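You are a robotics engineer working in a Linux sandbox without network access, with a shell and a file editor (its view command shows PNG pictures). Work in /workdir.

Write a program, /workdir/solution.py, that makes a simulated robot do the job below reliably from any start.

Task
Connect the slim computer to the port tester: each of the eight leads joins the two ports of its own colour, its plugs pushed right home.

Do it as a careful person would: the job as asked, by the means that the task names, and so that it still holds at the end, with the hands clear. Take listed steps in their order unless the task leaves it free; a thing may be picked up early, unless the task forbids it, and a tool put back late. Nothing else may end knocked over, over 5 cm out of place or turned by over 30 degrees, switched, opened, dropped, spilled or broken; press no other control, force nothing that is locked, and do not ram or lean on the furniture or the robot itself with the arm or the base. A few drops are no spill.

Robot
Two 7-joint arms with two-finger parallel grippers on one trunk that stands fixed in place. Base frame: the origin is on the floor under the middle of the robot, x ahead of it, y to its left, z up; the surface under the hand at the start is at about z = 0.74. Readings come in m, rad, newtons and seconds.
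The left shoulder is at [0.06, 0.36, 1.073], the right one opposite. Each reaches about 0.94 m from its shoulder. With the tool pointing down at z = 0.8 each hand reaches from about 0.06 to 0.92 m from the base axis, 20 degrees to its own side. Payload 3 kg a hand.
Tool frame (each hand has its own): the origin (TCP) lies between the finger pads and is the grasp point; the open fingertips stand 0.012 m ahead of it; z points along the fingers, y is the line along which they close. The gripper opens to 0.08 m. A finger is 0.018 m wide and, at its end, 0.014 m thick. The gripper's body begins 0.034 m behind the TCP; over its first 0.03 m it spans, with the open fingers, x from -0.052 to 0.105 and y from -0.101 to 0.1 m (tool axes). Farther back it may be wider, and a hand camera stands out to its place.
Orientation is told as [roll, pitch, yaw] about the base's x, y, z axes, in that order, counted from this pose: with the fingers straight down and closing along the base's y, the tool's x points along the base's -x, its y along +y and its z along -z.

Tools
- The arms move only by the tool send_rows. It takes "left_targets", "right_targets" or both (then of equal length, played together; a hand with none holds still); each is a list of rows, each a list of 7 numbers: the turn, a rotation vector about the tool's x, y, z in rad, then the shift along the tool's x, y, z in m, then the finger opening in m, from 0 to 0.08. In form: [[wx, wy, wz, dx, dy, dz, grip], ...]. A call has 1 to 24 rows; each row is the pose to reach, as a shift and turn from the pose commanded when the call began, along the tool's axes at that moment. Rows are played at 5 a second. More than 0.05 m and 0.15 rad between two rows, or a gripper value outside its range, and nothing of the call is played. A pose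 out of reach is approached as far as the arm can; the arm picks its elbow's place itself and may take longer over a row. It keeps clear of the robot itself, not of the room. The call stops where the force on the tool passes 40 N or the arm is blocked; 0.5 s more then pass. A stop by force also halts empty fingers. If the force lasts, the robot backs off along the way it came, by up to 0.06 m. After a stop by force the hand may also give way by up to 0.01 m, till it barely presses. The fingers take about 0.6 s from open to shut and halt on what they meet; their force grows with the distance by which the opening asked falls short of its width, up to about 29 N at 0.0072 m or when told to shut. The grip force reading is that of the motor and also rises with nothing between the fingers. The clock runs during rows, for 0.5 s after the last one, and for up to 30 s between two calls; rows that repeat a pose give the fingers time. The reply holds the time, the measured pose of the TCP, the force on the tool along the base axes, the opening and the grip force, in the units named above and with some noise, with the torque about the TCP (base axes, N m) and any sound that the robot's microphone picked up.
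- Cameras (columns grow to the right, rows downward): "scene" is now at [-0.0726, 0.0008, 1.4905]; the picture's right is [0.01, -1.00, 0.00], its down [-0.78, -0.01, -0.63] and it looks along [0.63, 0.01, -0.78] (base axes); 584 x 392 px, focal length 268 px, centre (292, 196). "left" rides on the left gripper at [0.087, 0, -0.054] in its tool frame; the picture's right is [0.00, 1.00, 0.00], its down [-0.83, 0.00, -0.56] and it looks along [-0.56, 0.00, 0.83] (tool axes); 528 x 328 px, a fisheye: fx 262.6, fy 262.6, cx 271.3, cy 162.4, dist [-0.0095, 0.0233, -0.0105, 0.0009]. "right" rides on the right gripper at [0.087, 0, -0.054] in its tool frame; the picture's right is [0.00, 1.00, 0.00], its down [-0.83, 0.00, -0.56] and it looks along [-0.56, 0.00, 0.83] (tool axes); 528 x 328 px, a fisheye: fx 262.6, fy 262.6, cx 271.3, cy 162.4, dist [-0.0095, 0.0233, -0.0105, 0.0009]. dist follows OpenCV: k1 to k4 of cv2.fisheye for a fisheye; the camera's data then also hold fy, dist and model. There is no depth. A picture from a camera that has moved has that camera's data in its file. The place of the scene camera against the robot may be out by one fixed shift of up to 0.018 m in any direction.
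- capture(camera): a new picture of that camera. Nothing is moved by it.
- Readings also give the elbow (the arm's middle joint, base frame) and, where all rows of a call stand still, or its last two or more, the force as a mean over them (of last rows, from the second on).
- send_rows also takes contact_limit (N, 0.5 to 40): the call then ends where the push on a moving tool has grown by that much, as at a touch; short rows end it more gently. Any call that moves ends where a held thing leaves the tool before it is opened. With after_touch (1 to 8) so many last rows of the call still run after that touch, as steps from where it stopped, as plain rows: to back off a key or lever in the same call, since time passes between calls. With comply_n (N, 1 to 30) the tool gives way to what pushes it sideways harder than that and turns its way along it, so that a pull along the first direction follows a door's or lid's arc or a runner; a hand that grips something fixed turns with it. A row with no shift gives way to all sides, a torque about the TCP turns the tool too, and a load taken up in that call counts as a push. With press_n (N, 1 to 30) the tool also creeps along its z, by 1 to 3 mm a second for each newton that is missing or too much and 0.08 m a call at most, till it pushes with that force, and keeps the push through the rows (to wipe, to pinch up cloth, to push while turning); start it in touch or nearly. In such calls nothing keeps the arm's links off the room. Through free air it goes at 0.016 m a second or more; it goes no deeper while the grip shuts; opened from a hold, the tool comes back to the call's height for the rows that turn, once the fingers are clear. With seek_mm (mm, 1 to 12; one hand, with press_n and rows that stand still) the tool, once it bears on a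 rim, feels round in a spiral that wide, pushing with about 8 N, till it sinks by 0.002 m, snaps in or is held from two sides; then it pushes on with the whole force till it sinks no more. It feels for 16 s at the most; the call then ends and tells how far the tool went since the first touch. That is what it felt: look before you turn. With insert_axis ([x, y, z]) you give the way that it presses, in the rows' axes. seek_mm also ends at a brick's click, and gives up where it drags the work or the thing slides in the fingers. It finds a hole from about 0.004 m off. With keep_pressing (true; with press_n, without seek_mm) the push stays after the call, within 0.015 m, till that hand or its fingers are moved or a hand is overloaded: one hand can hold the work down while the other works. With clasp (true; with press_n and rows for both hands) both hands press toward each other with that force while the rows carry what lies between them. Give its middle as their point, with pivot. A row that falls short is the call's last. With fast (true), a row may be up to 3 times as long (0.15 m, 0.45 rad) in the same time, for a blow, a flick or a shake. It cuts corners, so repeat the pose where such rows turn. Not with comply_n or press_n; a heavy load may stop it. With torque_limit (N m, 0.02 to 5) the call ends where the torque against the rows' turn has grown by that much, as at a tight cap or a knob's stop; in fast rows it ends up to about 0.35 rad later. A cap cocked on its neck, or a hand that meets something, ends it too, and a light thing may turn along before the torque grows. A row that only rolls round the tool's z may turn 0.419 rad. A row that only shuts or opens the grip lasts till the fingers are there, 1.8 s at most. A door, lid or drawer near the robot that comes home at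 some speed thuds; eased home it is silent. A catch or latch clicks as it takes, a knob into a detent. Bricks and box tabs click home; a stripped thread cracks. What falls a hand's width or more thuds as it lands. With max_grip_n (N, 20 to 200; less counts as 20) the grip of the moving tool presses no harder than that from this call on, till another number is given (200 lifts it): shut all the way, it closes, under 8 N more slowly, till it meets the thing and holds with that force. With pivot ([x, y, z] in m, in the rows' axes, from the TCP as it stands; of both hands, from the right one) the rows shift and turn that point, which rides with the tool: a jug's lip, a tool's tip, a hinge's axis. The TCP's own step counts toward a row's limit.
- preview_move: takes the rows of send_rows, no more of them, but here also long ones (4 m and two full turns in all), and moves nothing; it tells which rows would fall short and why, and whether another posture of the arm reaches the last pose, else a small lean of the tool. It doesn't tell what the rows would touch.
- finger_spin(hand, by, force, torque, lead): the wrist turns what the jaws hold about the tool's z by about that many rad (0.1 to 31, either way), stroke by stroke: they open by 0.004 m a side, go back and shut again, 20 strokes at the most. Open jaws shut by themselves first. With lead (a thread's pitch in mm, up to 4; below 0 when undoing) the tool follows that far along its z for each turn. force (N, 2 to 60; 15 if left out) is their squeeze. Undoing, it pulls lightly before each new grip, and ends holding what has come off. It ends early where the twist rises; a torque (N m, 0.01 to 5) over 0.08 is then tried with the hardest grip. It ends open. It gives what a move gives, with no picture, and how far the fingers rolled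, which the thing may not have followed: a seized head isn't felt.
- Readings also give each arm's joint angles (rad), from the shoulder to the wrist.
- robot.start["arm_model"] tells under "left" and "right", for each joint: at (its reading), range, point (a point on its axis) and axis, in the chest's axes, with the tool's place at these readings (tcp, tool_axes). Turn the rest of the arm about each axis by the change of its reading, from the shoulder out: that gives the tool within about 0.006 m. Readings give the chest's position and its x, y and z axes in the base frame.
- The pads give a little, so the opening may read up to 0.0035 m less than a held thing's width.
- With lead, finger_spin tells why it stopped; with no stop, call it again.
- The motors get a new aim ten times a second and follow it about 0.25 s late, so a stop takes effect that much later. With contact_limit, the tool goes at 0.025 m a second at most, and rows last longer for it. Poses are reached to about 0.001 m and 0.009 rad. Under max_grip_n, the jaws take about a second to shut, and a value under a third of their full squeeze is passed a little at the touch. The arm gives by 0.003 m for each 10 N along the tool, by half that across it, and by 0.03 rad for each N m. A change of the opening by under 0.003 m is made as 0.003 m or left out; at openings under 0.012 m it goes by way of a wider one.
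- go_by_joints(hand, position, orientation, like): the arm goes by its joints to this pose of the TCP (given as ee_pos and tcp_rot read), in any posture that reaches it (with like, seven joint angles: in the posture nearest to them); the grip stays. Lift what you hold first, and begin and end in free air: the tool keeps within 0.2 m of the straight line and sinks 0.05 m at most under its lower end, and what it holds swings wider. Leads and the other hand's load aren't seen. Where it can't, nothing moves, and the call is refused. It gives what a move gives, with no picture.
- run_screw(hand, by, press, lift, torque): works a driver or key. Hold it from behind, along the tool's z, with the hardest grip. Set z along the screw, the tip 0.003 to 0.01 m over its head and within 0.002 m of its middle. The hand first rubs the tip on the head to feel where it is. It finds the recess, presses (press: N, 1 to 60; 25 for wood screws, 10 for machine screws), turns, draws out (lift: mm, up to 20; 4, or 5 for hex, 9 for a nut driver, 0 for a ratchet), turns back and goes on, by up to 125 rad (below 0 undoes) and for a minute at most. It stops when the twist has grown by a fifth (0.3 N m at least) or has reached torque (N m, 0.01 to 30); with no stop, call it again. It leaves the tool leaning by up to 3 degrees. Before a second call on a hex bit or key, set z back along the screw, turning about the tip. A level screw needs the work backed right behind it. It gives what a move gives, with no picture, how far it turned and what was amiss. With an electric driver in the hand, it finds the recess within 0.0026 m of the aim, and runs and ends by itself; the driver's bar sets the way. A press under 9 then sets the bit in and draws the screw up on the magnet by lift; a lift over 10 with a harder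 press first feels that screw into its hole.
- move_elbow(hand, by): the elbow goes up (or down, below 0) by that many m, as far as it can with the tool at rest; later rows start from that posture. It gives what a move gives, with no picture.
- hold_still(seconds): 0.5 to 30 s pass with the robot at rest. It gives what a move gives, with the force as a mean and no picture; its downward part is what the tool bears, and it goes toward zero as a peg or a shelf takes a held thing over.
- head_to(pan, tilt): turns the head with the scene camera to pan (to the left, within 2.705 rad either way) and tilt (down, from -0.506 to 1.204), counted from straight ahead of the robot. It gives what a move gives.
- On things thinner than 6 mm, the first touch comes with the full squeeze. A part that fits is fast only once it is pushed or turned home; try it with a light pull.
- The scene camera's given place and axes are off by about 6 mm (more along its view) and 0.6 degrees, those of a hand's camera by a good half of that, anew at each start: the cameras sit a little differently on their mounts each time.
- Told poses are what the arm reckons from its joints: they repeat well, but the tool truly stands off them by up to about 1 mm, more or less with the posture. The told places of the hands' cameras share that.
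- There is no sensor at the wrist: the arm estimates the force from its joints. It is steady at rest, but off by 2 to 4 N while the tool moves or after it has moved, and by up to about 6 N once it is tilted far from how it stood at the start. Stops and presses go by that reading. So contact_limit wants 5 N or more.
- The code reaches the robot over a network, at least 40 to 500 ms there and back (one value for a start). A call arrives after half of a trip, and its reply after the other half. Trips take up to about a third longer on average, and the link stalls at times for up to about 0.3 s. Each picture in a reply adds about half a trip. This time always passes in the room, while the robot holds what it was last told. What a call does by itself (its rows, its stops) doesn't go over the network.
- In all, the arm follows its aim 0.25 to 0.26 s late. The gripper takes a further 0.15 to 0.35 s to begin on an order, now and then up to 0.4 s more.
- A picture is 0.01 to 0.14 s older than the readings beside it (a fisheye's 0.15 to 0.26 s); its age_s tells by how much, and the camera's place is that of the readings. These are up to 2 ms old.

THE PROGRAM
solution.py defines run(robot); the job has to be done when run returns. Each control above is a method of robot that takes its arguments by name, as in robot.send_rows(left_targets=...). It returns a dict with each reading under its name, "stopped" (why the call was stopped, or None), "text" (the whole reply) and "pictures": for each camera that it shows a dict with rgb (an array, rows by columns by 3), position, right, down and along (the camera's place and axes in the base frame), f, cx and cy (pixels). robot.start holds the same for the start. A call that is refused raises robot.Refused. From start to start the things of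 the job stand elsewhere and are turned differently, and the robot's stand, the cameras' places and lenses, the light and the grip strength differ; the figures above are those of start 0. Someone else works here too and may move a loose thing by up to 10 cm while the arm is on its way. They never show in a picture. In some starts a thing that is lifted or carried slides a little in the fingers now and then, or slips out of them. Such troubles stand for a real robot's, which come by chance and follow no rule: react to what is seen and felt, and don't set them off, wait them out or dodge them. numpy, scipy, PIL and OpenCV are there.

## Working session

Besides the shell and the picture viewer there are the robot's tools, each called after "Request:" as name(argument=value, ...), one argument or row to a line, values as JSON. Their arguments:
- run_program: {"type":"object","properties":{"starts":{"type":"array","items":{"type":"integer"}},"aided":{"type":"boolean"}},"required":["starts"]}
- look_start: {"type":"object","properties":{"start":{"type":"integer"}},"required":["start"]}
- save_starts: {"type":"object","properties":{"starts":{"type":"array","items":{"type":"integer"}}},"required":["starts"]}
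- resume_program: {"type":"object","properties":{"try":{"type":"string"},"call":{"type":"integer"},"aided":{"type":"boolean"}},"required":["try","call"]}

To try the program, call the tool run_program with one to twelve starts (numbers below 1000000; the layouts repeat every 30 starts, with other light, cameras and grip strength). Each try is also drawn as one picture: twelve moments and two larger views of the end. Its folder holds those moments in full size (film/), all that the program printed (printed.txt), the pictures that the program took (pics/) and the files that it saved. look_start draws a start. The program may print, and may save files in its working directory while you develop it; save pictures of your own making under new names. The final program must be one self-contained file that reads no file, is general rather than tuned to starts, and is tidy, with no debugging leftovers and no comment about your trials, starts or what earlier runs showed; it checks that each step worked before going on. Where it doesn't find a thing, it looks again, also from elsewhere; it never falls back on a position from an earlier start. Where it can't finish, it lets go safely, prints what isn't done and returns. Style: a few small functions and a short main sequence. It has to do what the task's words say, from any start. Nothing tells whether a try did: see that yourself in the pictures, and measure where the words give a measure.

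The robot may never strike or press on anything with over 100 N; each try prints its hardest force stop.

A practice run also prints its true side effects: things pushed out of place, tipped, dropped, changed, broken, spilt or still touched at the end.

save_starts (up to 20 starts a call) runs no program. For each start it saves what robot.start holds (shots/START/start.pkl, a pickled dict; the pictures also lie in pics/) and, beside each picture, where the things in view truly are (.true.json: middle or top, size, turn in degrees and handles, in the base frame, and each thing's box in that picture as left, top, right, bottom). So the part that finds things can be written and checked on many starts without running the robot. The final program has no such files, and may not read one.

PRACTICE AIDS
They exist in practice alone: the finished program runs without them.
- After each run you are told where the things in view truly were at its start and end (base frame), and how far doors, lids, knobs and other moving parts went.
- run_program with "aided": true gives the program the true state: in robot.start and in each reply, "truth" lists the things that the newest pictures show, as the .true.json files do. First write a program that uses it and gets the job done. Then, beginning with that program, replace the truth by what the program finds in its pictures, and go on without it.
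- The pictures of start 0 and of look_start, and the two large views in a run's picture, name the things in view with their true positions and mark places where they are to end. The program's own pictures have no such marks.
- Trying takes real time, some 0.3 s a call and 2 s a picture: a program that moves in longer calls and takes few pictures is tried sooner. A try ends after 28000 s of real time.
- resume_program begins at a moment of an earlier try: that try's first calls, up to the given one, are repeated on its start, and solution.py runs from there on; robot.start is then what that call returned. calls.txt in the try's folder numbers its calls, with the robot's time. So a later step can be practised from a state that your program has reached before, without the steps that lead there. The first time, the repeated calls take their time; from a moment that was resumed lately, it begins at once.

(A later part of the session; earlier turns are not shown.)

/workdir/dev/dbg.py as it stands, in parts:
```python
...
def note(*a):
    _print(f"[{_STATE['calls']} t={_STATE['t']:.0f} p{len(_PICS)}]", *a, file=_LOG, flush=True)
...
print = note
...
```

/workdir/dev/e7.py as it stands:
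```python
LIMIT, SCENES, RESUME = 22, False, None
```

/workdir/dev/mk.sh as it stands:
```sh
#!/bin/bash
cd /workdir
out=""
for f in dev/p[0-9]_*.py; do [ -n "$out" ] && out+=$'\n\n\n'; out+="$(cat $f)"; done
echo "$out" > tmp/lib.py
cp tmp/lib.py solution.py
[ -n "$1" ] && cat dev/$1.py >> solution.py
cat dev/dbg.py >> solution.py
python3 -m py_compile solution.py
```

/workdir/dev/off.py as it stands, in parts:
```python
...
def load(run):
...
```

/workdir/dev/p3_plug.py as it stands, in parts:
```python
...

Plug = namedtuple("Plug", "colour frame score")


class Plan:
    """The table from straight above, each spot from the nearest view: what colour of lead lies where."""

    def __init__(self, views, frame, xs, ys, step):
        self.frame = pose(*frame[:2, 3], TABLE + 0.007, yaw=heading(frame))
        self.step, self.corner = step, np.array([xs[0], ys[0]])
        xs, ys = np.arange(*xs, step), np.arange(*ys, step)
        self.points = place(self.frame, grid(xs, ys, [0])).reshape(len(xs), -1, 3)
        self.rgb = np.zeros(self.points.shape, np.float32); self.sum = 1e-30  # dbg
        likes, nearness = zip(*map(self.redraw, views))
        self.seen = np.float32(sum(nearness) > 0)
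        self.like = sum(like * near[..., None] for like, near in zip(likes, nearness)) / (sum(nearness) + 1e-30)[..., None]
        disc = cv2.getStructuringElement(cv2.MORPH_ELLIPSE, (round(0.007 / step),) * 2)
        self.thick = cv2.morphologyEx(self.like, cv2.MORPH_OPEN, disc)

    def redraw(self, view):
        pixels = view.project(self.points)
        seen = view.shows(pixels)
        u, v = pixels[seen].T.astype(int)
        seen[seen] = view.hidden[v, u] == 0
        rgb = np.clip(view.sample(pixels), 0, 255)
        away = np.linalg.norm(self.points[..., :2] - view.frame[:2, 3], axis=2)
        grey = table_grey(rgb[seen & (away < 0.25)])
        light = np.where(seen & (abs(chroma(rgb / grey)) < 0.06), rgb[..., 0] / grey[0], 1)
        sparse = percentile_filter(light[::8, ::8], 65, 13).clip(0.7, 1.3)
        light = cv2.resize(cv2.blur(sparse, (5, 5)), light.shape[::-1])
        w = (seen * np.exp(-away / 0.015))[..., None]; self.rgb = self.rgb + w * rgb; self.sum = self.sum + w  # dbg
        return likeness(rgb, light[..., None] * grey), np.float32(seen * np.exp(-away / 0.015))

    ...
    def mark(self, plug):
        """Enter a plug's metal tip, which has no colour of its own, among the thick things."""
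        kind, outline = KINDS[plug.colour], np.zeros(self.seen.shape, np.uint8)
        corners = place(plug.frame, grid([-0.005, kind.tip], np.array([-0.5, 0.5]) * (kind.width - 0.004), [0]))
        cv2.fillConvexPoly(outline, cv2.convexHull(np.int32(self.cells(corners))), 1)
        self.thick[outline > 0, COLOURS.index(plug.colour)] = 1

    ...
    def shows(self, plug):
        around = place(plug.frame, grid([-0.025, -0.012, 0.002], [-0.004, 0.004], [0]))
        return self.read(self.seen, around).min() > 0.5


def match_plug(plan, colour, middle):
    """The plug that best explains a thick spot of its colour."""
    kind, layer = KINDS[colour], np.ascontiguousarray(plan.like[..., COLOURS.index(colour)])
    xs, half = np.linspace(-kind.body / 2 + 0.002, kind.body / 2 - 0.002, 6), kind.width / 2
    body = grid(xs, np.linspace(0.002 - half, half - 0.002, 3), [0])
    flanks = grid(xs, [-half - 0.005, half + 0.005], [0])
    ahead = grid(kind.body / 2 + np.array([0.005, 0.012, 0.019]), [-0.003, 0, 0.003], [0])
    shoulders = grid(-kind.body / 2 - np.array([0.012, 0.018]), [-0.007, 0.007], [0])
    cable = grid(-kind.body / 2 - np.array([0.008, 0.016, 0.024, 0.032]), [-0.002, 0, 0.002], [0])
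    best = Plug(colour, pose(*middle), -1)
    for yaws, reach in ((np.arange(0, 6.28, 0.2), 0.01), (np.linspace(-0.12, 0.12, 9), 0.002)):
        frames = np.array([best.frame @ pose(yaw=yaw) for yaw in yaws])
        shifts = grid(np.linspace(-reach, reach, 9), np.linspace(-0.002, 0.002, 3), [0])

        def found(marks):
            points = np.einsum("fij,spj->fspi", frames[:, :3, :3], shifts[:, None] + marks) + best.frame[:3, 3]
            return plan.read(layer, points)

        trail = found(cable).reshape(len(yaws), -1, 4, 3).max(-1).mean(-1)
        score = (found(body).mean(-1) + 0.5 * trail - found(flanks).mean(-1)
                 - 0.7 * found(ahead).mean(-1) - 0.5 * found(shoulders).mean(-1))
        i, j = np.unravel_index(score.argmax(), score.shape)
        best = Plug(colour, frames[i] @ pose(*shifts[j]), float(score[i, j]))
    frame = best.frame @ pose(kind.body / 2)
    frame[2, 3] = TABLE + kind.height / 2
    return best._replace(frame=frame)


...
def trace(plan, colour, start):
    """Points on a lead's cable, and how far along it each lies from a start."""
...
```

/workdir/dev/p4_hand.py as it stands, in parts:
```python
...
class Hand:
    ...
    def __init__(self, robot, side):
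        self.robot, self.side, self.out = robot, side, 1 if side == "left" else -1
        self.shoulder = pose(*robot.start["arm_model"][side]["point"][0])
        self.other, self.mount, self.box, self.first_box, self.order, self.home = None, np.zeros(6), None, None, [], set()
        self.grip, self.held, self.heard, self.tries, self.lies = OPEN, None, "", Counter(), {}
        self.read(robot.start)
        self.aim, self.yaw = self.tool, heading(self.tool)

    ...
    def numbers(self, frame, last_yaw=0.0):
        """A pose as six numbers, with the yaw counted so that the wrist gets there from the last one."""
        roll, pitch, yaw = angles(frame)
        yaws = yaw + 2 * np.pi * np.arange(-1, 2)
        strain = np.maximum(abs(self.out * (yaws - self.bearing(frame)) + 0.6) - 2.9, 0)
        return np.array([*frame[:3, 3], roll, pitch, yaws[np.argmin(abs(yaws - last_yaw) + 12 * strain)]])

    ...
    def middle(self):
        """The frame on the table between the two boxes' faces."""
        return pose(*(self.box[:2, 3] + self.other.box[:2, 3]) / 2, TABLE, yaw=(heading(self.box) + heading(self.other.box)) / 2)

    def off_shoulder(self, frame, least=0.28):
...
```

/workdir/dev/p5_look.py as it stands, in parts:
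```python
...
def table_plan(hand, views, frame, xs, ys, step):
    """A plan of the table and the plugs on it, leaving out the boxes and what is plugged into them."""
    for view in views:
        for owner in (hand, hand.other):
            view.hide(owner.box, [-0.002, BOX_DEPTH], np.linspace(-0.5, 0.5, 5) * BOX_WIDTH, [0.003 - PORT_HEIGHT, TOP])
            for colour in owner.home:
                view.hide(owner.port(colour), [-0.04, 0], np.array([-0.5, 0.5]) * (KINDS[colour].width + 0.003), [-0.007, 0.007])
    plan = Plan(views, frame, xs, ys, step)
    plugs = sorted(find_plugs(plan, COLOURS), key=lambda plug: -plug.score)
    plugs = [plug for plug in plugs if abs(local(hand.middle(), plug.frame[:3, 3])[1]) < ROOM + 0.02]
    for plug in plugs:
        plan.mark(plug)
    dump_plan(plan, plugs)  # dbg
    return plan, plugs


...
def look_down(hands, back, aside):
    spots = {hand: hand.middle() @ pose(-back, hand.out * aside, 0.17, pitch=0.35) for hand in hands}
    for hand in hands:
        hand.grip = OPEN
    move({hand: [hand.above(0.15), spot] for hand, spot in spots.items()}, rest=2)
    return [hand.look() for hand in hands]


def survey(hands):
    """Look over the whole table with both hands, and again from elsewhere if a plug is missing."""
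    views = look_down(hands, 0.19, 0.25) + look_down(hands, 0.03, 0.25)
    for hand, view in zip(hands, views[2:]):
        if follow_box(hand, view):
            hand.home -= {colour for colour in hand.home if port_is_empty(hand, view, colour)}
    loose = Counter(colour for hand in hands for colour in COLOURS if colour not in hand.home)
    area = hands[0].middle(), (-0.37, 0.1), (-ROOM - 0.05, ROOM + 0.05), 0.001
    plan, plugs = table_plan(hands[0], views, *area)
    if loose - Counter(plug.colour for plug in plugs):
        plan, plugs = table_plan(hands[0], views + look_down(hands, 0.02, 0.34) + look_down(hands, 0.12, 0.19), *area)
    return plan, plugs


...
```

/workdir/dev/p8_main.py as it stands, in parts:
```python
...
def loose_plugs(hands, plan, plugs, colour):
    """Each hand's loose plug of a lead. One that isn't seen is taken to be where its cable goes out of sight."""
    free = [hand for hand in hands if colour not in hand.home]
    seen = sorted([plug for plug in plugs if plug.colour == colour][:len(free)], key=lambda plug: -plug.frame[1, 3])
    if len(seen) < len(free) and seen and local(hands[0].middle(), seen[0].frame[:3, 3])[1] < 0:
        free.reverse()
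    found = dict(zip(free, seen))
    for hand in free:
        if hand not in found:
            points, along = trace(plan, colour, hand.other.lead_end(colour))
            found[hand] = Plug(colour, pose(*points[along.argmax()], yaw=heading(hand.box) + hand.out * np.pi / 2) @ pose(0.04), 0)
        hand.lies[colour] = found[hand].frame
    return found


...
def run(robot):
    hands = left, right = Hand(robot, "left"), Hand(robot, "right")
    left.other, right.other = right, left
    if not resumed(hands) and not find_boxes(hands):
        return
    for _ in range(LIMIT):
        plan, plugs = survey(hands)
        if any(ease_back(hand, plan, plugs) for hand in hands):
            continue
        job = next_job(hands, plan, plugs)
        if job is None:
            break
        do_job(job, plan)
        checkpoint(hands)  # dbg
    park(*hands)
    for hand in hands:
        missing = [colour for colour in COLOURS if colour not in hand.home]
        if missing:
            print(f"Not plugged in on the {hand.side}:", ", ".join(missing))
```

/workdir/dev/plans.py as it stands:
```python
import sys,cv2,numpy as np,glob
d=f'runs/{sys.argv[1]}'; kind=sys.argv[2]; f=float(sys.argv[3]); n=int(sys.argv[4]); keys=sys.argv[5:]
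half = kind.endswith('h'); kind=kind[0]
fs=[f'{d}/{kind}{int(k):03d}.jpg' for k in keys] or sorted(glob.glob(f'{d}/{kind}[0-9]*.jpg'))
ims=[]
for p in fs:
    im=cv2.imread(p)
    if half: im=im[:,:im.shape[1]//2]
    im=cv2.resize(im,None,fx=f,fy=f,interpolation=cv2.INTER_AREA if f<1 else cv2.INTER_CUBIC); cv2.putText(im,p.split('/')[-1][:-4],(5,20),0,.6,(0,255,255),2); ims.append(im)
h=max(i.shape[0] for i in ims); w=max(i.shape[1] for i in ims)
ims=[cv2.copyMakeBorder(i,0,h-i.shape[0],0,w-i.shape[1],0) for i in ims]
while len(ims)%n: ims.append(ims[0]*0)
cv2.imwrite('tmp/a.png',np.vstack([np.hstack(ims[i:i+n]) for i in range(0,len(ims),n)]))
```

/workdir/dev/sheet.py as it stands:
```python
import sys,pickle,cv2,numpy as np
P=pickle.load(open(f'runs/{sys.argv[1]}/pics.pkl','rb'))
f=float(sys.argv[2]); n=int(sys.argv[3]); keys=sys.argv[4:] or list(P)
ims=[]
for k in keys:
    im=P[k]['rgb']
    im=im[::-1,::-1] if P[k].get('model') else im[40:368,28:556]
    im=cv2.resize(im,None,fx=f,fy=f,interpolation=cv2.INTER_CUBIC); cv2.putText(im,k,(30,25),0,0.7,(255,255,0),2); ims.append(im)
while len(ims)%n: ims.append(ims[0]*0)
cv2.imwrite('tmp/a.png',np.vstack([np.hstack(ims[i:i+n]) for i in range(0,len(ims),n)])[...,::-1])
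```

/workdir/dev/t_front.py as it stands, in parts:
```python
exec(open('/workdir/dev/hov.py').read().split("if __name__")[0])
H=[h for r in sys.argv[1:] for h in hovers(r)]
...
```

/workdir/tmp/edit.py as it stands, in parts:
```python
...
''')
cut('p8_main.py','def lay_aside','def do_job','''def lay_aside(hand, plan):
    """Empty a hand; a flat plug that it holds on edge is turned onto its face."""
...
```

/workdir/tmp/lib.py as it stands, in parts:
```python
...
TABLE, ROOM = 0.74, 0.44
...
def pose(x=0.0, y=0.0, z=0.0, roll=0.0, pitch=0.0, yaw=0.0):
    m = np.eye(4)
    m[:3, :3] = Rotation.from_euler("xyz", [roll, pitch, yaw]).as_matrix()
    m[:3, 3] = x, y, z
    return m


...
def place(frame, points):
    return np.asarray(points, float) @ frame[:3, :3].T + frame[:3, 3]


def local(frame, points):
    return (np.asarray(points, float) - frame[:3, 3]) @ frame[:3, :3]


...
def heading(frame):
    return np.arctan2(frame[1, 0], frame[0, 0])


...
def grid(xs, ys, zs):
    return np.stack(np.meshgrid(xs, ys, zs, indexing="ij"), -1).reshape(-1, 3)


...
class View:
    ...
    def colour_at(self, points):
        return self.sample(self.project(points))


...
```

```bash
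cd /workdir; grep -E "overlap|shoved|box left" runs/033_start95/log.txt | sed -n 12,26p; ls runs/033_start94/s*.jpg | tr '\n' ' ' | sed 's/runs.033_start94.//g'; python3 dev/plans.py 033_start94 sh 0.62 3 20 24 28 32 38 44 52 60 68 76 84 92 102 110 120
```

```text
[114 t=182 p40] overlap right [-47.1 -79.5   0.1  10. ]
[135 t=220 p46] box left 139 [ 0.9 -0.1 -0.5  0.6 -1.2  0.4] 0.89
[135 t=220 p46] overlap left [-78.8 -70.7  -1.9  10. ]
[135 t=220 p46] overlap right [-47.8 -78.2   0.1  10. ]
[157 t=258 p54] box left 124 [-0.6  0.2  0.5  0.1  0.3  0. ] 0.91
[163 t=264 p58] overlap left [-62.2 -39.3  -1.4  10. ]
[163 t=264 p58] overlap right [-66.7 -70.6   0.1  10. ]
[185 t=301 p64] box left 156 [-0.1 -0.  -0.2  1.1 -0.8  0. ] 0.89
[191 t=306 p68] overlap left [-79.1  26.4  -1.6  35.7]
[194 t=318 p68] shoved [-38.8  -1.6  -3.9] [-3.9  2.6 -1.5]
[201 t=325 p72] box left 140 [ 1.4  0.4  0.3 -1.1 -0.  -0.4] 0.91
[201 t=325 p72] overlap left [-79.4 -70.7  -1.3  10. ]
[201 t=325 p72] overlap right [-67.2 -74.1  -0.1  10. ]
[223 t=362 p80] box left 133 [-0.1 -0.3 -0.4 -1.1  0.2  0.2] 0.9
[229 t=368 p84] overlap left [-92.9 -15.   -1.6  10. ]
s020.jpg s024.jpg s028.jpg s032.jpg s038.jpg s044.jpg s052.jpg s060.jpg s068.jpg s076.jpg s084.jpg s092.jpg s102.jpg s110.jpg s120.jpg s138.jpg s148.jpg s158.jpg s168.jpg s178.jpg s188.jpg 
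```

View /workdir/tmp/a.png

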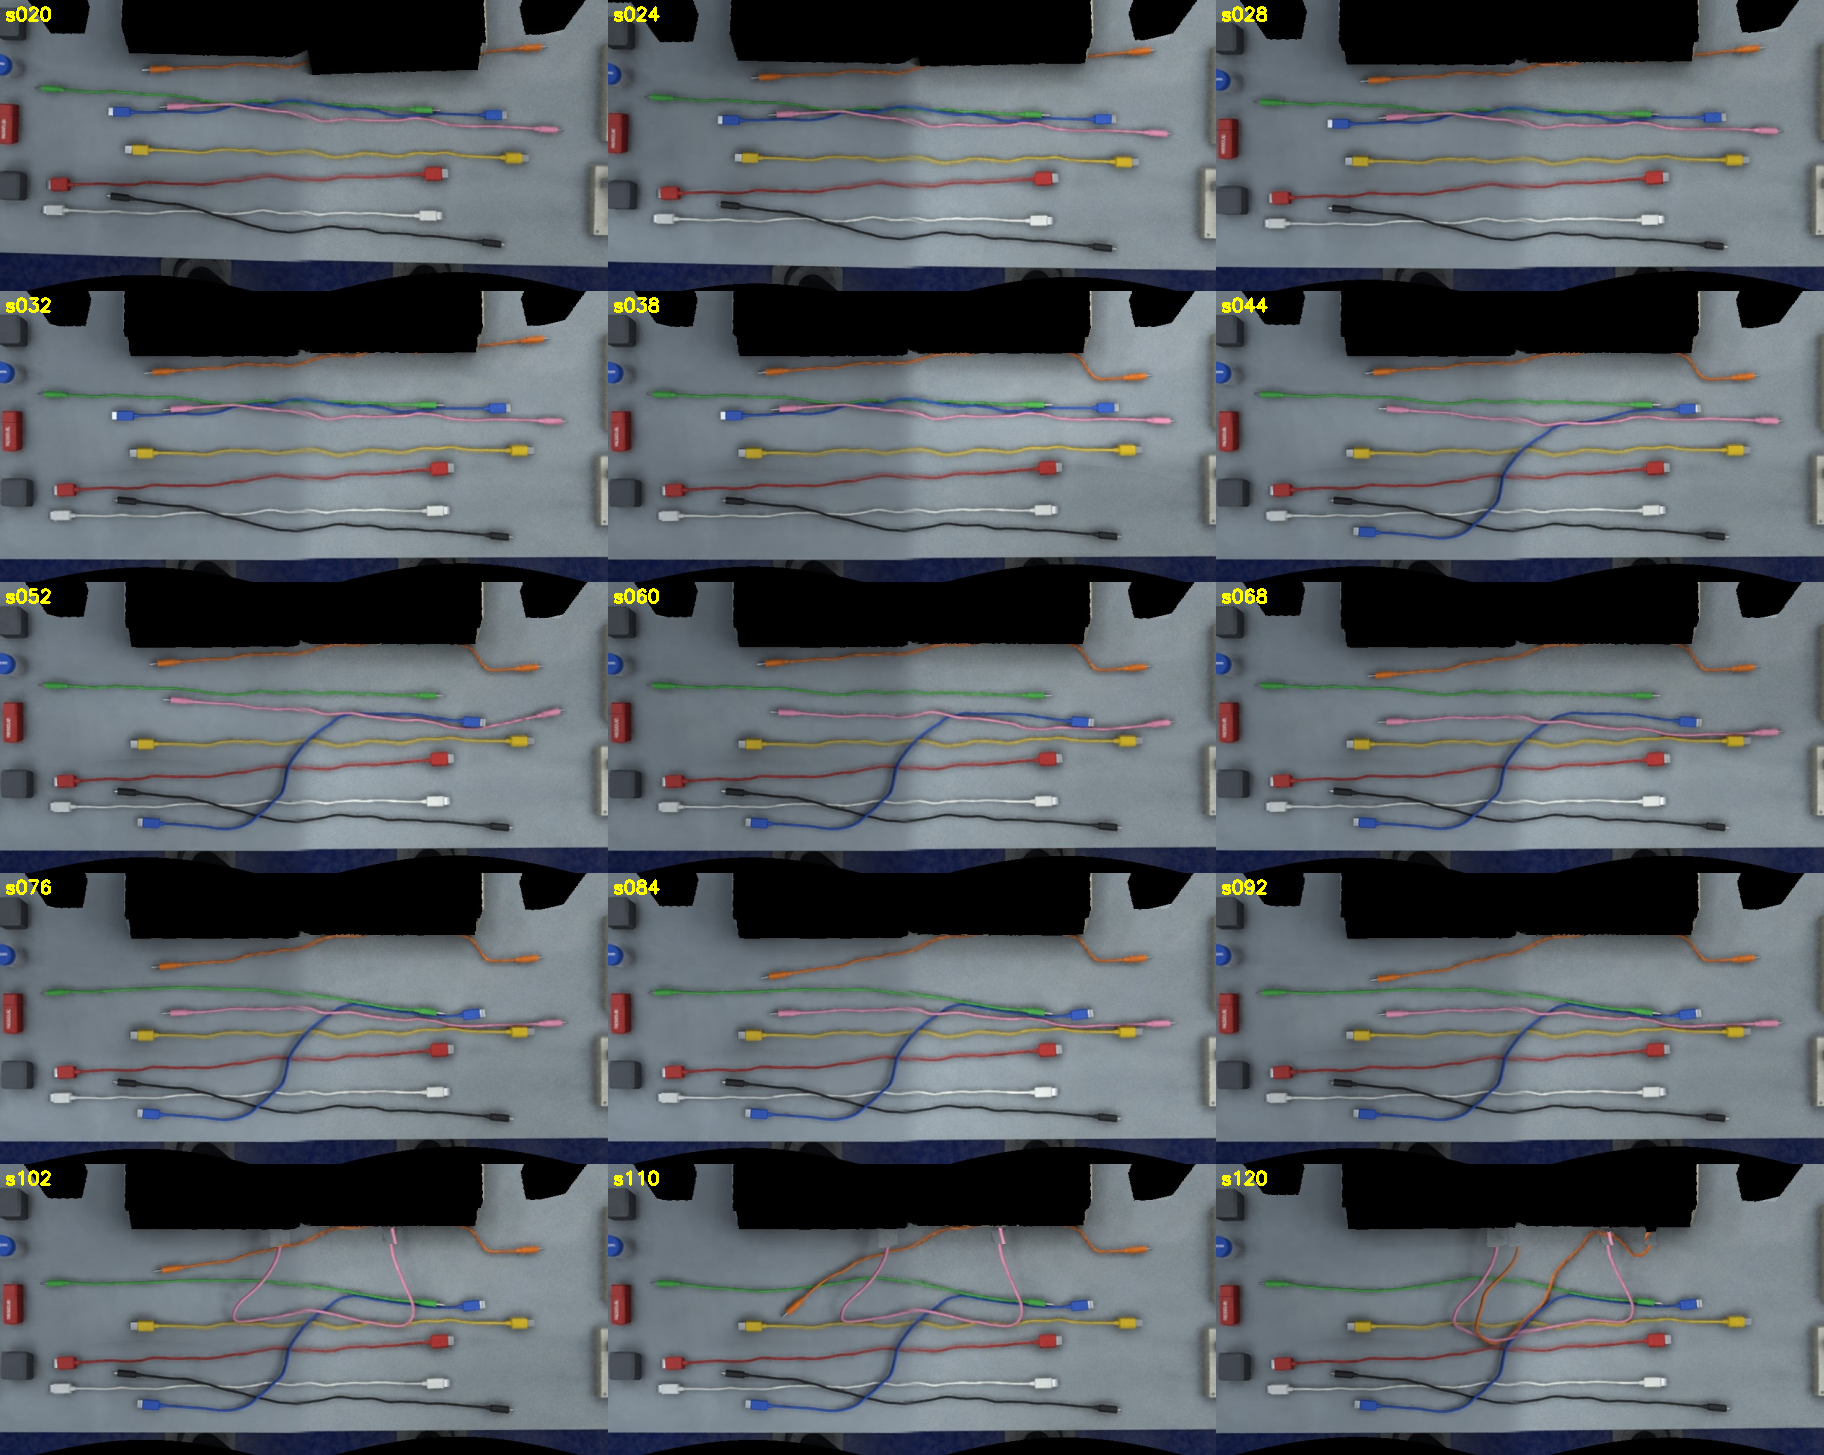

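```bash
cd /workdir; grep -E "WAY|rake down" runs/033_start94/log.txt | sed -n 3,16p | cut -c1-170; python3 dev/sheet.py 033_start94 1.0 3 62 63 78 79 86 87 104 105 8
```

```text
[126 t=206 p46] WAY ('rake', 1.8, None, array([-0.019 ,  0.0125,  0.    ]))
[130 t=214 p46] rake down [ 0.2 -0.1  0.2 -2.   3.  -3.6] [-0.5  0.4  1.6] 0.042
[148 t=240 p54] WAY ('rake', 1.8, None, array([-0.0185,  0.012 ,  0.    ]))
[152 t=249 p54] rake down [ 0.2  0.3  0.7  2.  -2.   0.8] [ 1.4 -1.5  1.5] 0.042
[171 t=278 p62] WAY ('rake', 4.0, None, array([-0.0209,  0.0146, -0.304 ]))
[175 t=287 p62] rake down [-0.  -0.3  0.3  1.7  2.  -0.7] [0.9 1.1 2.2] 0.107
[194 t=319 p70] WAY ('rake', 1.8, None, array([-0.0203,  0.012 ,  0.    ]))
[197 t=326 p70] rake down [ 0.1 -0.3  0.1  2.  -0.  -2.9] [ 1.7 -2.1  1.4] 0.047
[215 t=353 p78] WAY ('rake', 4.6, None, array([-0.021 ,  0.0146, -0.305 ]))
[219 t=362 p78] rake down [-0.3  0.2  0.1 -3.9 -0.   2.7] [1.4 0.1 1.8] 0.087
[237 t=392 p86] WAY ('rake', 5.4, None, array([-0.0222,  0.0146, -0.2957]))
[240 t=401 p86] rake down [-0.1  0.5 -0.4 -2.5  2.  -5.9] [ 2.1 -1.1  1.2] 0.072
[259 t=431 p94] WAY ('insert', 0.0, 0.01, array([-0.021 ,  0.0085,  0.    ]))
[269 t=446 p96] WAY ('insert', 0.0, 0.01, array([-0.021 ,  0.0085,  0.    ]))
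```

View /workdir/tmp/a.png

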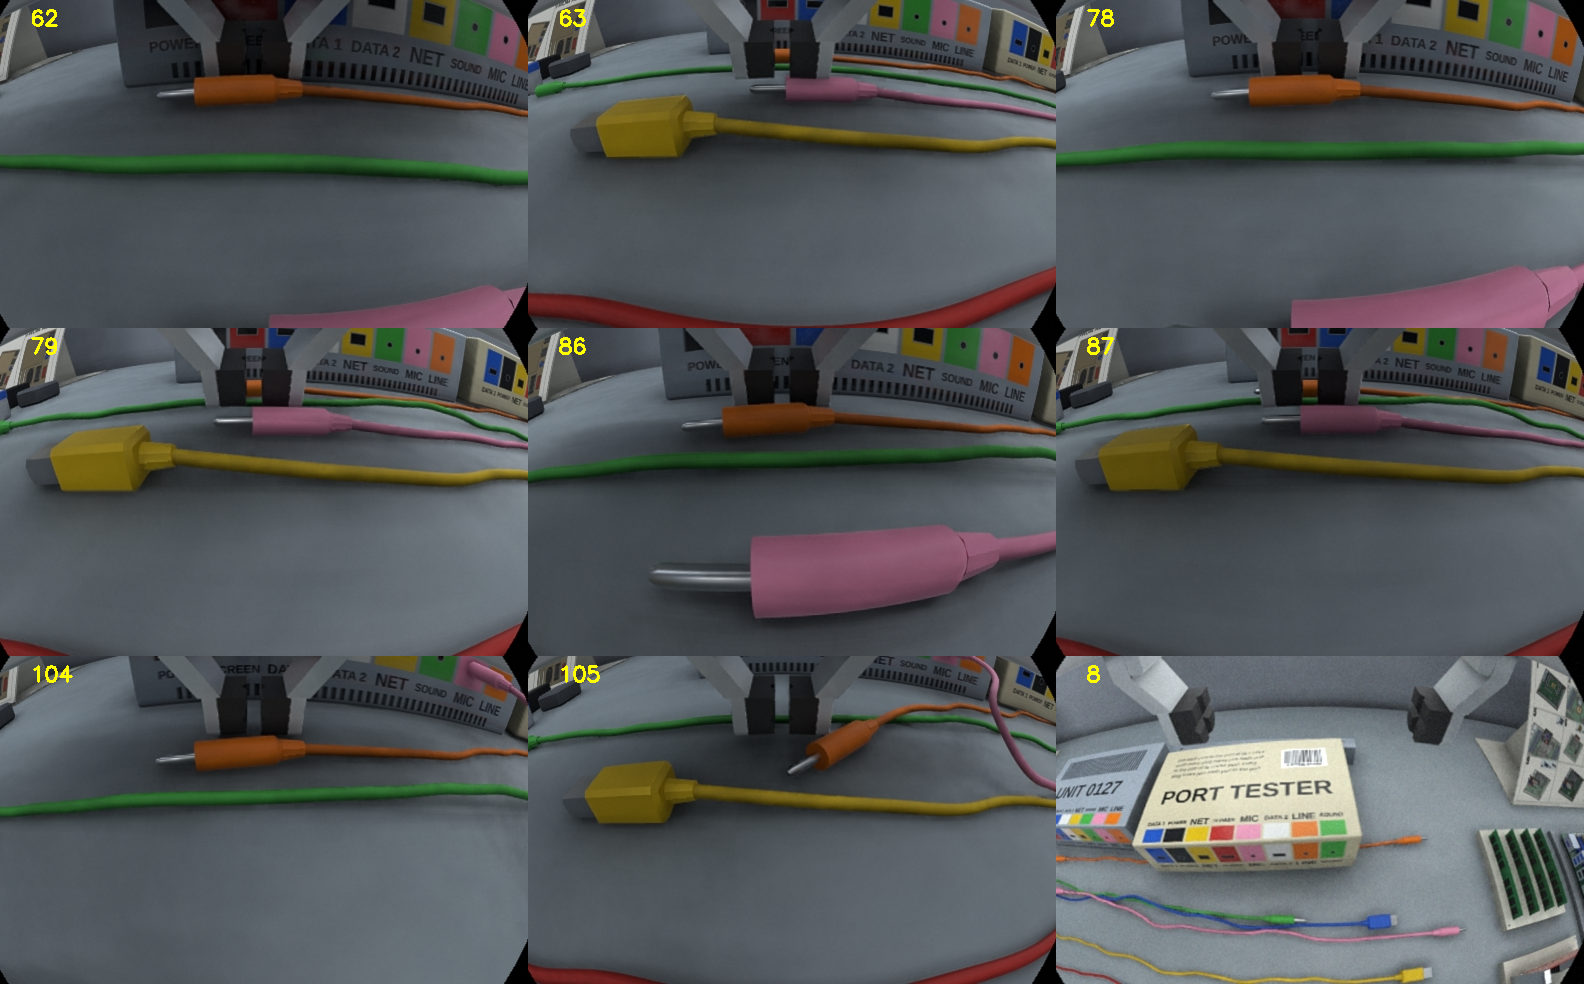

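```bash
cd /workdir; ls runs/033_start95/s*.jpg | tr '\n' ' ' | sed 's/runs.033_start95.//g'; python3 dev/plans.py 033_start95 sh 0.62 3 20 28 34 40 46 58 72 84 90 100 108 158 174 185 212
```

```text
s020.jpg s028.jpg s034.jpg s040.jpg s046.jpg s054.jpg s058.jpg s064.jpg s068.jpg s072.jpg s080.jpg s084.jpg s090.jpg s096.jpg s100.jpg s108.jpg s118.jpg s128.jpg s138.jpg s148.jpg s158.jpg s174.jpg s185.jpg s191.jpg s198.jpg s212.jpg 
```

View /workdir/tmp/a.png

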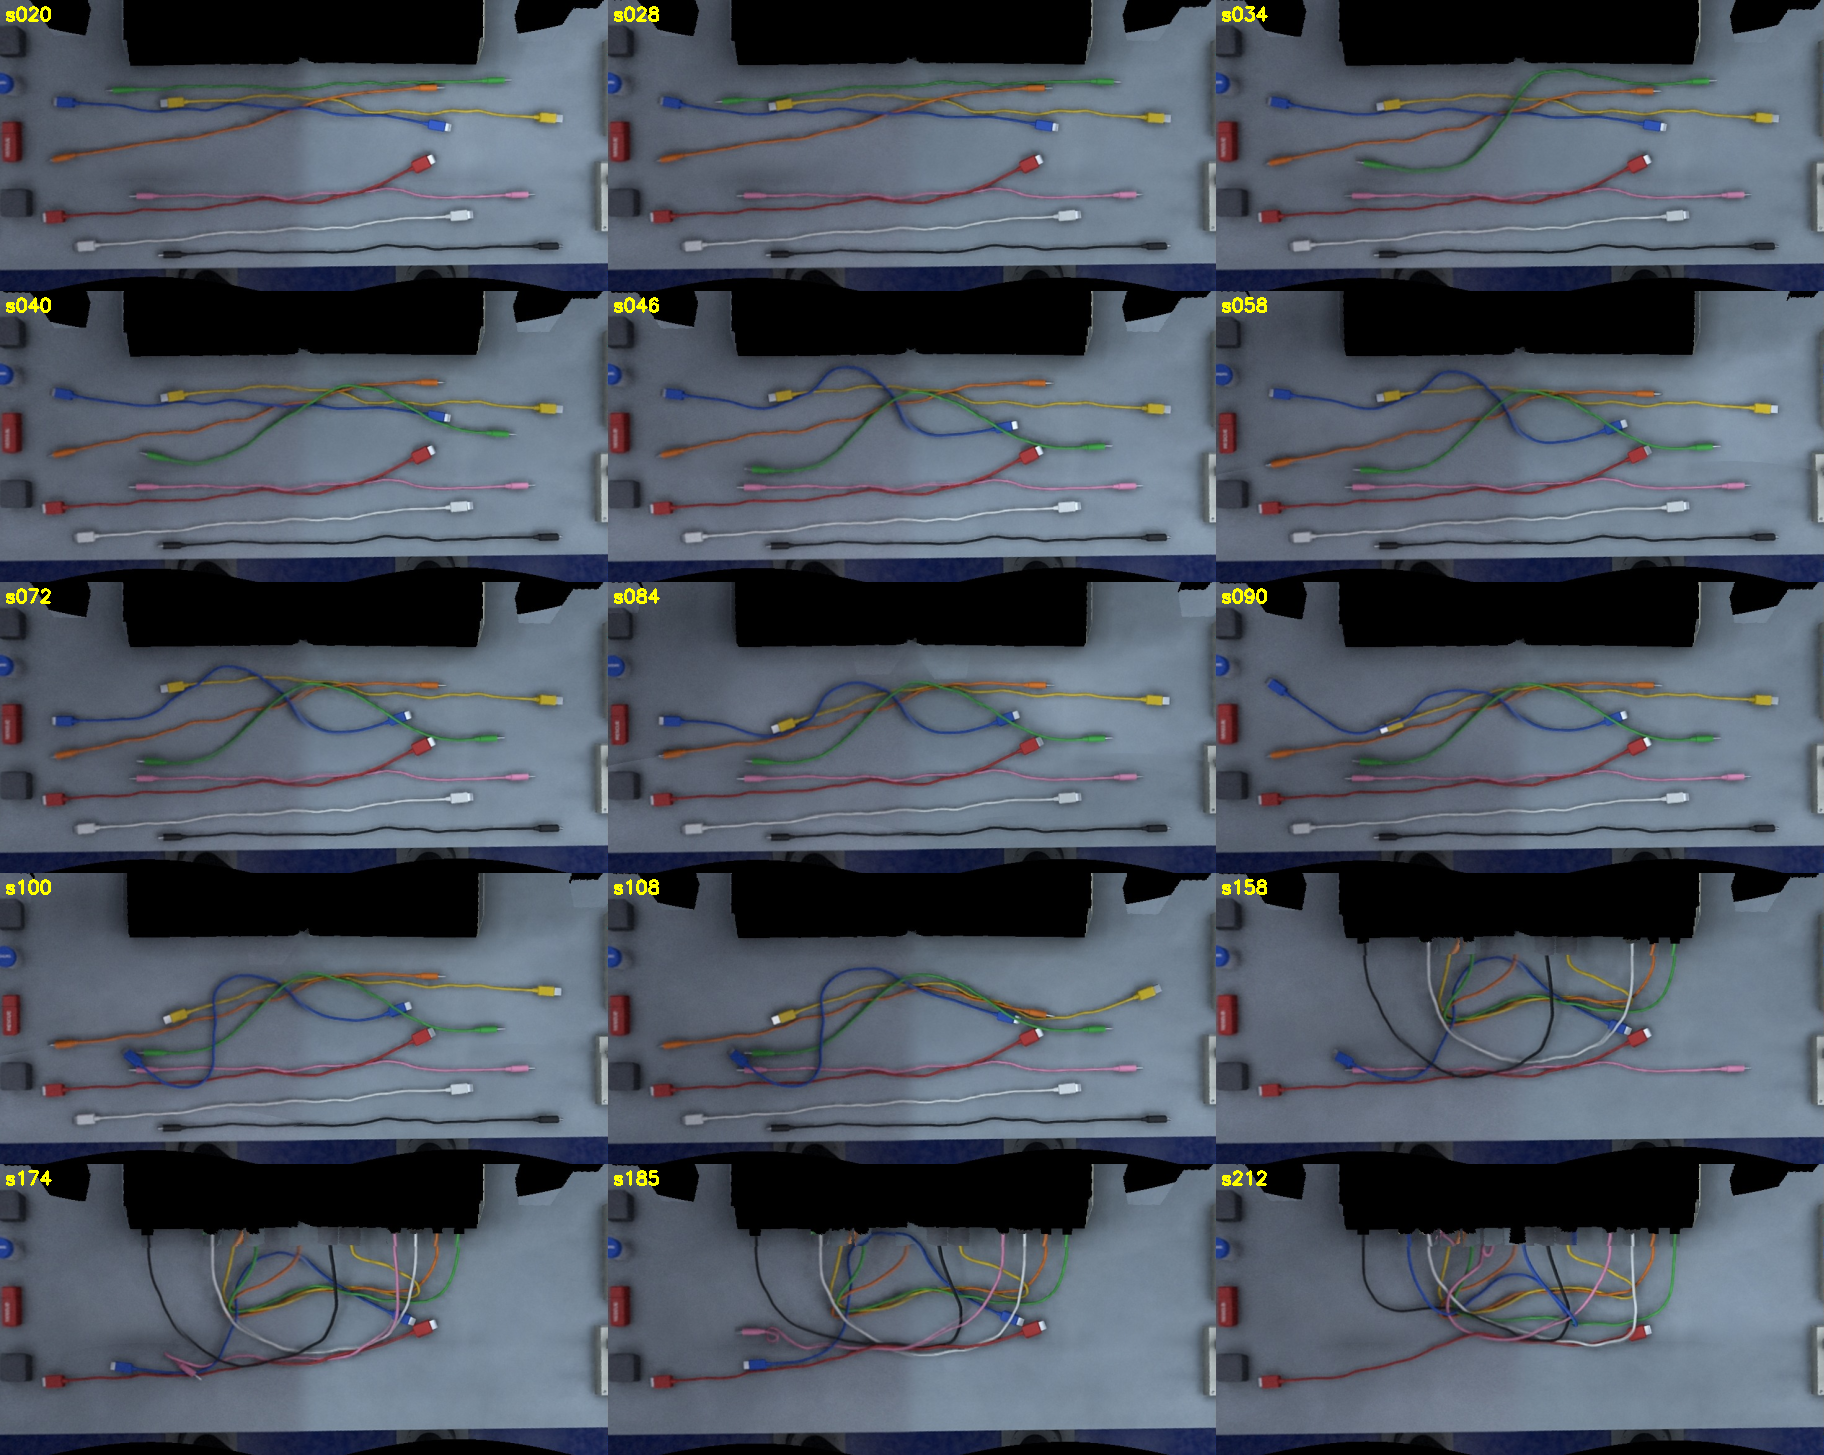

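```bash
cd /workdir; grep -E "end blue" runs/033_start95/log.txt | cut -c1-120 | head -24;  python3 dev/plans.py 033_start95 s 0.9 1 58 84 158
```

```text
[46 t=64 p20]   end blue left 1.49 [-0.065  0.397  1.49 ] insert 0.0
[46 t=64 p20]   end blue right 1.48 [-0.106 -0.229 -1.773] move 2.5
[69 t=105 p28]   end blue left 1.48 [-0.064  0.399  1.37 ] insert 0.0
[69 t=105 p28]   end blue right 1.49 [-0.105 -0.228 -1.743] rake 3.8
[92 t=145 p34]   end blue left 1.48 [-0.063  0.401  1.34 ] insert 0.0
[92 t=145 p34]   end blue right 1.5 [-0.105 -0.228 -1.743] move 2.5
[114 t=182 p40]   end blue left 1.48 [-0.064  0.401  1.37 ] insert 0.0
[114 t=182 p40]   end blue right 1.11 [-0.104 -0.227 -1.743] move 2.5
[135 t=220 p46]   end blue left 1.49 [-0.065  0.396  1.43 ] insert 0.0
[135 t=220 p46]   end blue right 1.2 [-0.118 -0.162 -1.363] insert 1.0
[163 t=264 p58]   end blue left 1.48 [-0.065  0.397  1.43 ] move 1.2
[163 t=264 p58]   end blue right 0 [-0.034  0.04  -1.592] NO WAY
[201 t=325 p72]   end blue left 1.49 [-0.125  0.399  1.57 ] move 2.0
[201 t=325 p72]   end blue right 0.61 [-0.352  0.366 -1.823] NO WAY
[229 t=368 p84]   end blue left 1.48 [-0.125  0.4    1.54 ] move 2.0
[229 t=368 p84]   end blue right 0 [-0.091 -0.017 -1.591] NO WAY
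[251 t=405 p90]   end blue left 1.47 [-0.063  0.402  0.97 ] tug 2.54
[251 t=405 p90]   end blue right 0.65 [-0.346  0.332 -1.743] NO WAY
[275 t=448 p100]   end blue left 1.39 [-0.19   0.285  0.83 ] tug 5.35
[275 t=448 p100]   end blue right 0 [-0.091 -0.017 -1.591] tug 6.04
[297 t=484 p108]   end blue left 1.37 [-0.191  0.289  0.89 ] insert 3.0
[297 t=484 p108]   end blue right 1.14 [-0.136 -0.165 -1.823] insert 1.91
[362 t=580 p118]   end blue left 1.38 [-0.194  0.293  1.03 ] move 2.98
[362 t=580 p118]   end blue right 1.47 [-0.147 -0.179 -1.793] insert 1.03
```

View /workdir/tmp/a.png

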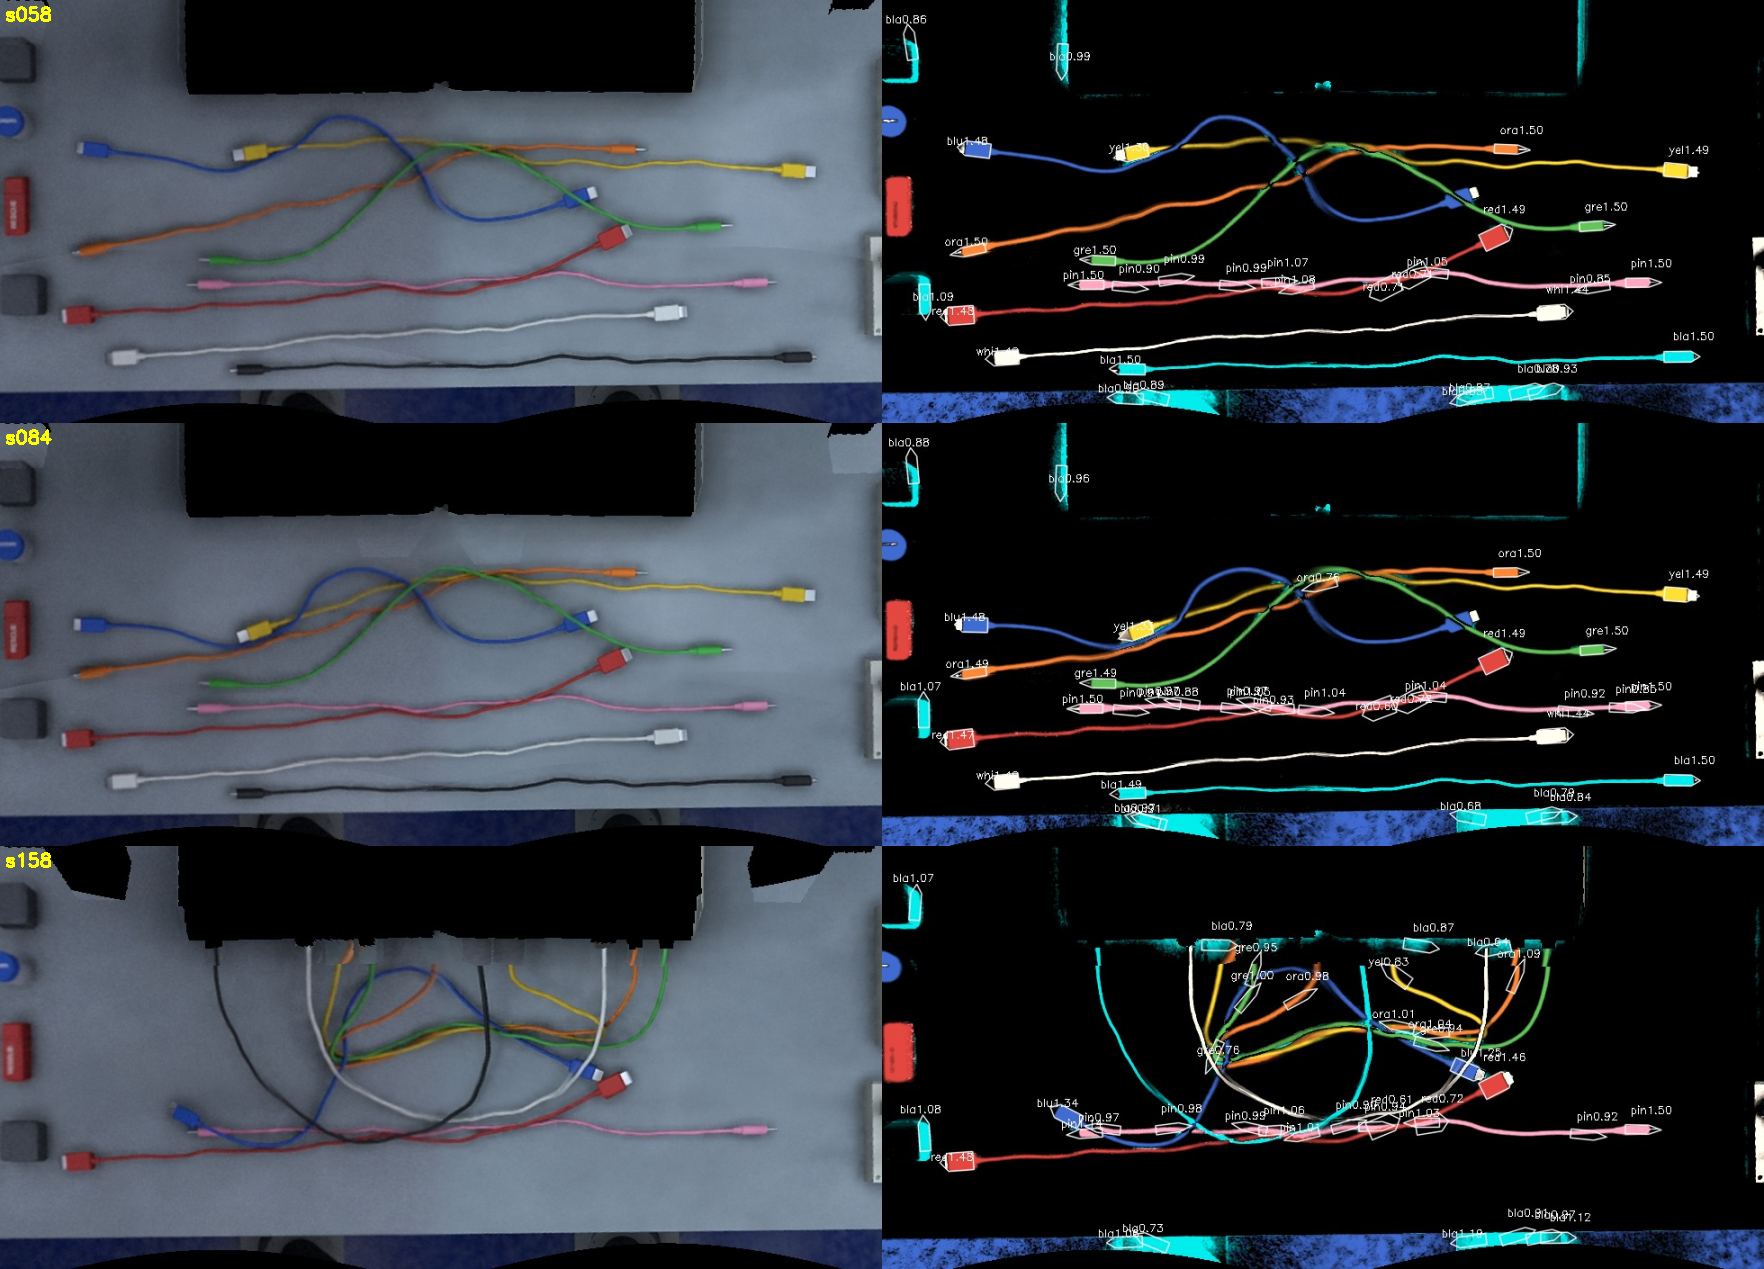

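```bash
cd /workdir; python3 - <<'EOF'
import json,glob,numpy as np
for s in range(12):
    f=sorted(glob.glob(f'shots/{s}/pics/*scene*.true.json'))[0]
    T=json.load(open(f))
    T=T if isinstance(T,list) else T.get('things',T)
    if s==0: print([t['name'] for t in T]); print(T[0])
    o=[]
    for t in T:
        if 'plug' not in t['name'] and 'lead' not in t['name']: o.append(f"{t['name'][:12]} {np.round(t.get('middle',t.get('top')),3)[:2]} {t.get('turn',t.get('turn_deg'))}")
    print(s,' | '.join(o[:6]))
EOF
```

```text
['black test lead', 'black test plug', 'black test plug', 'red test lead', 'red test plug', 'red test plug', 'blue test lead', 'blue test plug', 'blue test plug', 'white test lead', 'white test plug', 'white test plug', 'yellow test lead', 'yellow test plug', 'yellow test plug', 'green test lead']
{'name': 'black test lead', 'centre': [0.322, 0.001, 0.742], 'corners': [[0.314, 0.283, 0.746], [0.331, -0.281, 0.746], [0.331, -0.281, 0.746], [0.314, 0.283, 0.746]], 'top_z': 0.746, 'box': [198, 244, 378, 250]}
0 
1 
2 
3 
4 
5 
6 
7 
8 
9 
10 
11 
```

```bash
cd /workdir; cat > /tmp/e.py <<'EOF'
import sys; sys.path.insert(0,'/workdir/dev'); from ed import *
sub('p3_plug.py',
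'''    def __init__(self, views, frame, xs, ys, step):
''','''    def __init__(self, views, edge, frame, xs, ys, step):
''',
'''        self.rgb = np.zeros(self.points.shape''', '''        self.on_table = local(edge, self.points)[..., 0] > 0.001
        self.rgb = np.zeros(self.points.shape''',
'''        seen = view.shows(pixels)
        u, v''', '''        seen = view.shows(pixels) & self.on_table
        u, v''',
'''    shoulders = grid(''', '''    onward = np.array([(kind.body / 2 + far * np.cos(t), far * np.sin(t), 0) for far in (0.018, 0.026) for t in np.linspace(-0.7, 0.7, 11)])
    shoulders = grid(''',
'''        score = (found(body).mean(-1) + 0.5 * trail - found(flanks).mean(-1)
                 - 0.7 * found(ahead).mean(-1) - 0.5 * found(shoulders).mean(-1))
''', '''        goes_on = found(onward).reshape(len(yaws), -1, 2, 11).max(-1).min(-1)
        score = (found(body).mean(-1) + 0.5 * trail - found(flanks).mean(-1)
                 - 0.6 * found(ahead).mean(-1) - 0.4 * goes_on - 0.5 * found(shoulders).mean(-1))
''')
sub('p4_hand.py',
'''        self.other, self.mount, self.box, self.first_box, self.order, self.home = None, np.zeros(6), None, None, [], set()
''','''        self.other = self.box = self.first_box = self.edge = None
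        self.mount, self.order, self.home = np.zeros(6), [], set()
''',
'''        return pose(*(self.box[:2, 3] + self.other.box[:2, 3]) / 2, TABLE, yaw=(heading(self.box) + heading(self.other.box)) / 2)
''','''        return pose(*(self.box[:2, 3] + self.other.box[:2, 3]) / 2, TABLE, yaw=0 if self.edge is None else heading(self.edge))
''')
sub('p5_look.py',
'''    plan = Plan(views, frame, xs, ys, step)
''','''    plan = Plan(views, hand.edge, frame, xs, ys, step)
''',
'''    for plug in plugs:
        plan.mark(plug)
''','''    for plug in plugs:
        if plug.score > CLEAR:
            plan.mark(plug)
''',
'''def survey(hands):''', '''def find_edge(hands):
    """Find the table's front edge, where its grey gives way to the dark floor."""
    lines = [hands[0].middle() @ pose(yaw=yaw) @ pose(back) for yaw in np.linspace(-0.2, 0.2, 41) for back in np.arange(-0.4, -0.24, 0.002)]
    contrast = 0
    for hand, view in zip(hands, look_down(hands, 0.19, 0.25)):
        marks = grid([-0.008, -0.002, 0.002, 0.008], hand.out * np.linspace(0.05, 0.4, 20), [0])
        light = view.colour_at(np.array([place(line, marks) for line in lines])).mean(-1).reshape(-1, 4, 20)
        contrast += np.median(light[:, 2:].sum(1) - light[:, :2].sum(1), 1)
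    for hand in hands:
        hand.edge = lines[contrast.argmax()]
    note("table edge", hands[0].numbers(hands[0].edge), contrast.max())  # dbg


def survey(hands):''',
'''    area = hands[0].middle(), (-0.37, 0.1), ''', '''    area = hands[0].middle(), (-0.36, 0.12), ''',
'''Counter(plug.colour for plug in plugs):
        plan''', '''Counter(plug.colour for plug in plugs if plug.score > CLEAR):
        plan''')
sub('p3_plug.py', '''Plug = namedtuple("Plug", "colour frame score")
''', '''Plug = namedtuple("Plug", "colour frame score")
CLEAR = 1.15
''')
sub('p8_main.py',
'''    seen = sorted([plug for plug in plugs if plug.colour == colour][:len(free)], key=lambda plug: -plug.frame[1, 3])
''','''    likely = sorted((plug for plug in plugs if free and plug.colour == colour),
                    key=lambda plug: -plug.score - min(trace(plan, colour, plug.frame)[1].max(), 0.3))
    seen = sorted(likely[:len(free)], key=lambda plug: -plug.frame[1, 3])
''',
'''    for _ in range(LIMIT):''', '''    find_edge(hands)
    for _ in range(LIMIT):''')
EOF
python3 /tmp/e.py; dev/mk.sh e7; cat dev/t_plan.py | head -30
```

```text
import pickle,time,sys
exec(open('tmp/lib.py').read())
B=pickle.load(open('tmp/boxes.pkl','rb'))
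RK={30:'R2',31:'R',32:'R',33:'R',34:'R',35:'R',36:'R',37:'R2',38:'R2',39:'R2',40:'R',41:'R'}
ims=[]
for s in map(int,sys.argv[1:]):
    P=pickle.load(open(f'runs/008_start{s}/pics.pkl','rb'))
    bl,br=B[s,'L'][0],B[s,RK[s]][0]
    x0=(bl[0,3]+br[0,3])/2; y0=(bl[1,3]+br[1,3])/2; st=.00125
    fr=pose(x0,y0,TABLE+.004)
    hid=np.zeros((328,528),bool)
    a=Plan(View(P['L2'],np.zeros(6)),fr,(-.36,.06),(0,.56),st,hid).rgb
    b=Plan(View(P['R2'],np.zeros(6)),fr,(-.36,.06),(-.56,0),st,hid).rgb
    im=np.hstack([b,a]).astype(np.uint8).copy()
    for bx in (bl,br):
        for d,c in ((0,(255,0,0)),(.105,(255,0,255))):
            p=local(fr,place(level(bx),[(0.05,.133,0),(-d,.133,0),(-d,-.133,0),(0.05,-.133,0)]))
            cv2.polylines(im,[np.stack([(p[:,1]+.56)/st,(p[:,0]+.36)/st],1).astype(np.int32)],False,c,1)
    im=im[::-1,::-1].copy(); cv2.putText(im,f"{s} x0={x0:.2f} y0={y0:.2f}",(5,25),0,.7,(255,255,0),2); ims.append(im)
cv2.imwrite('tmp/a.png',np.vstack([np.hstack(ims[i:i+2]) for i in range(0,len(ims),2)])[...,::-1])
```

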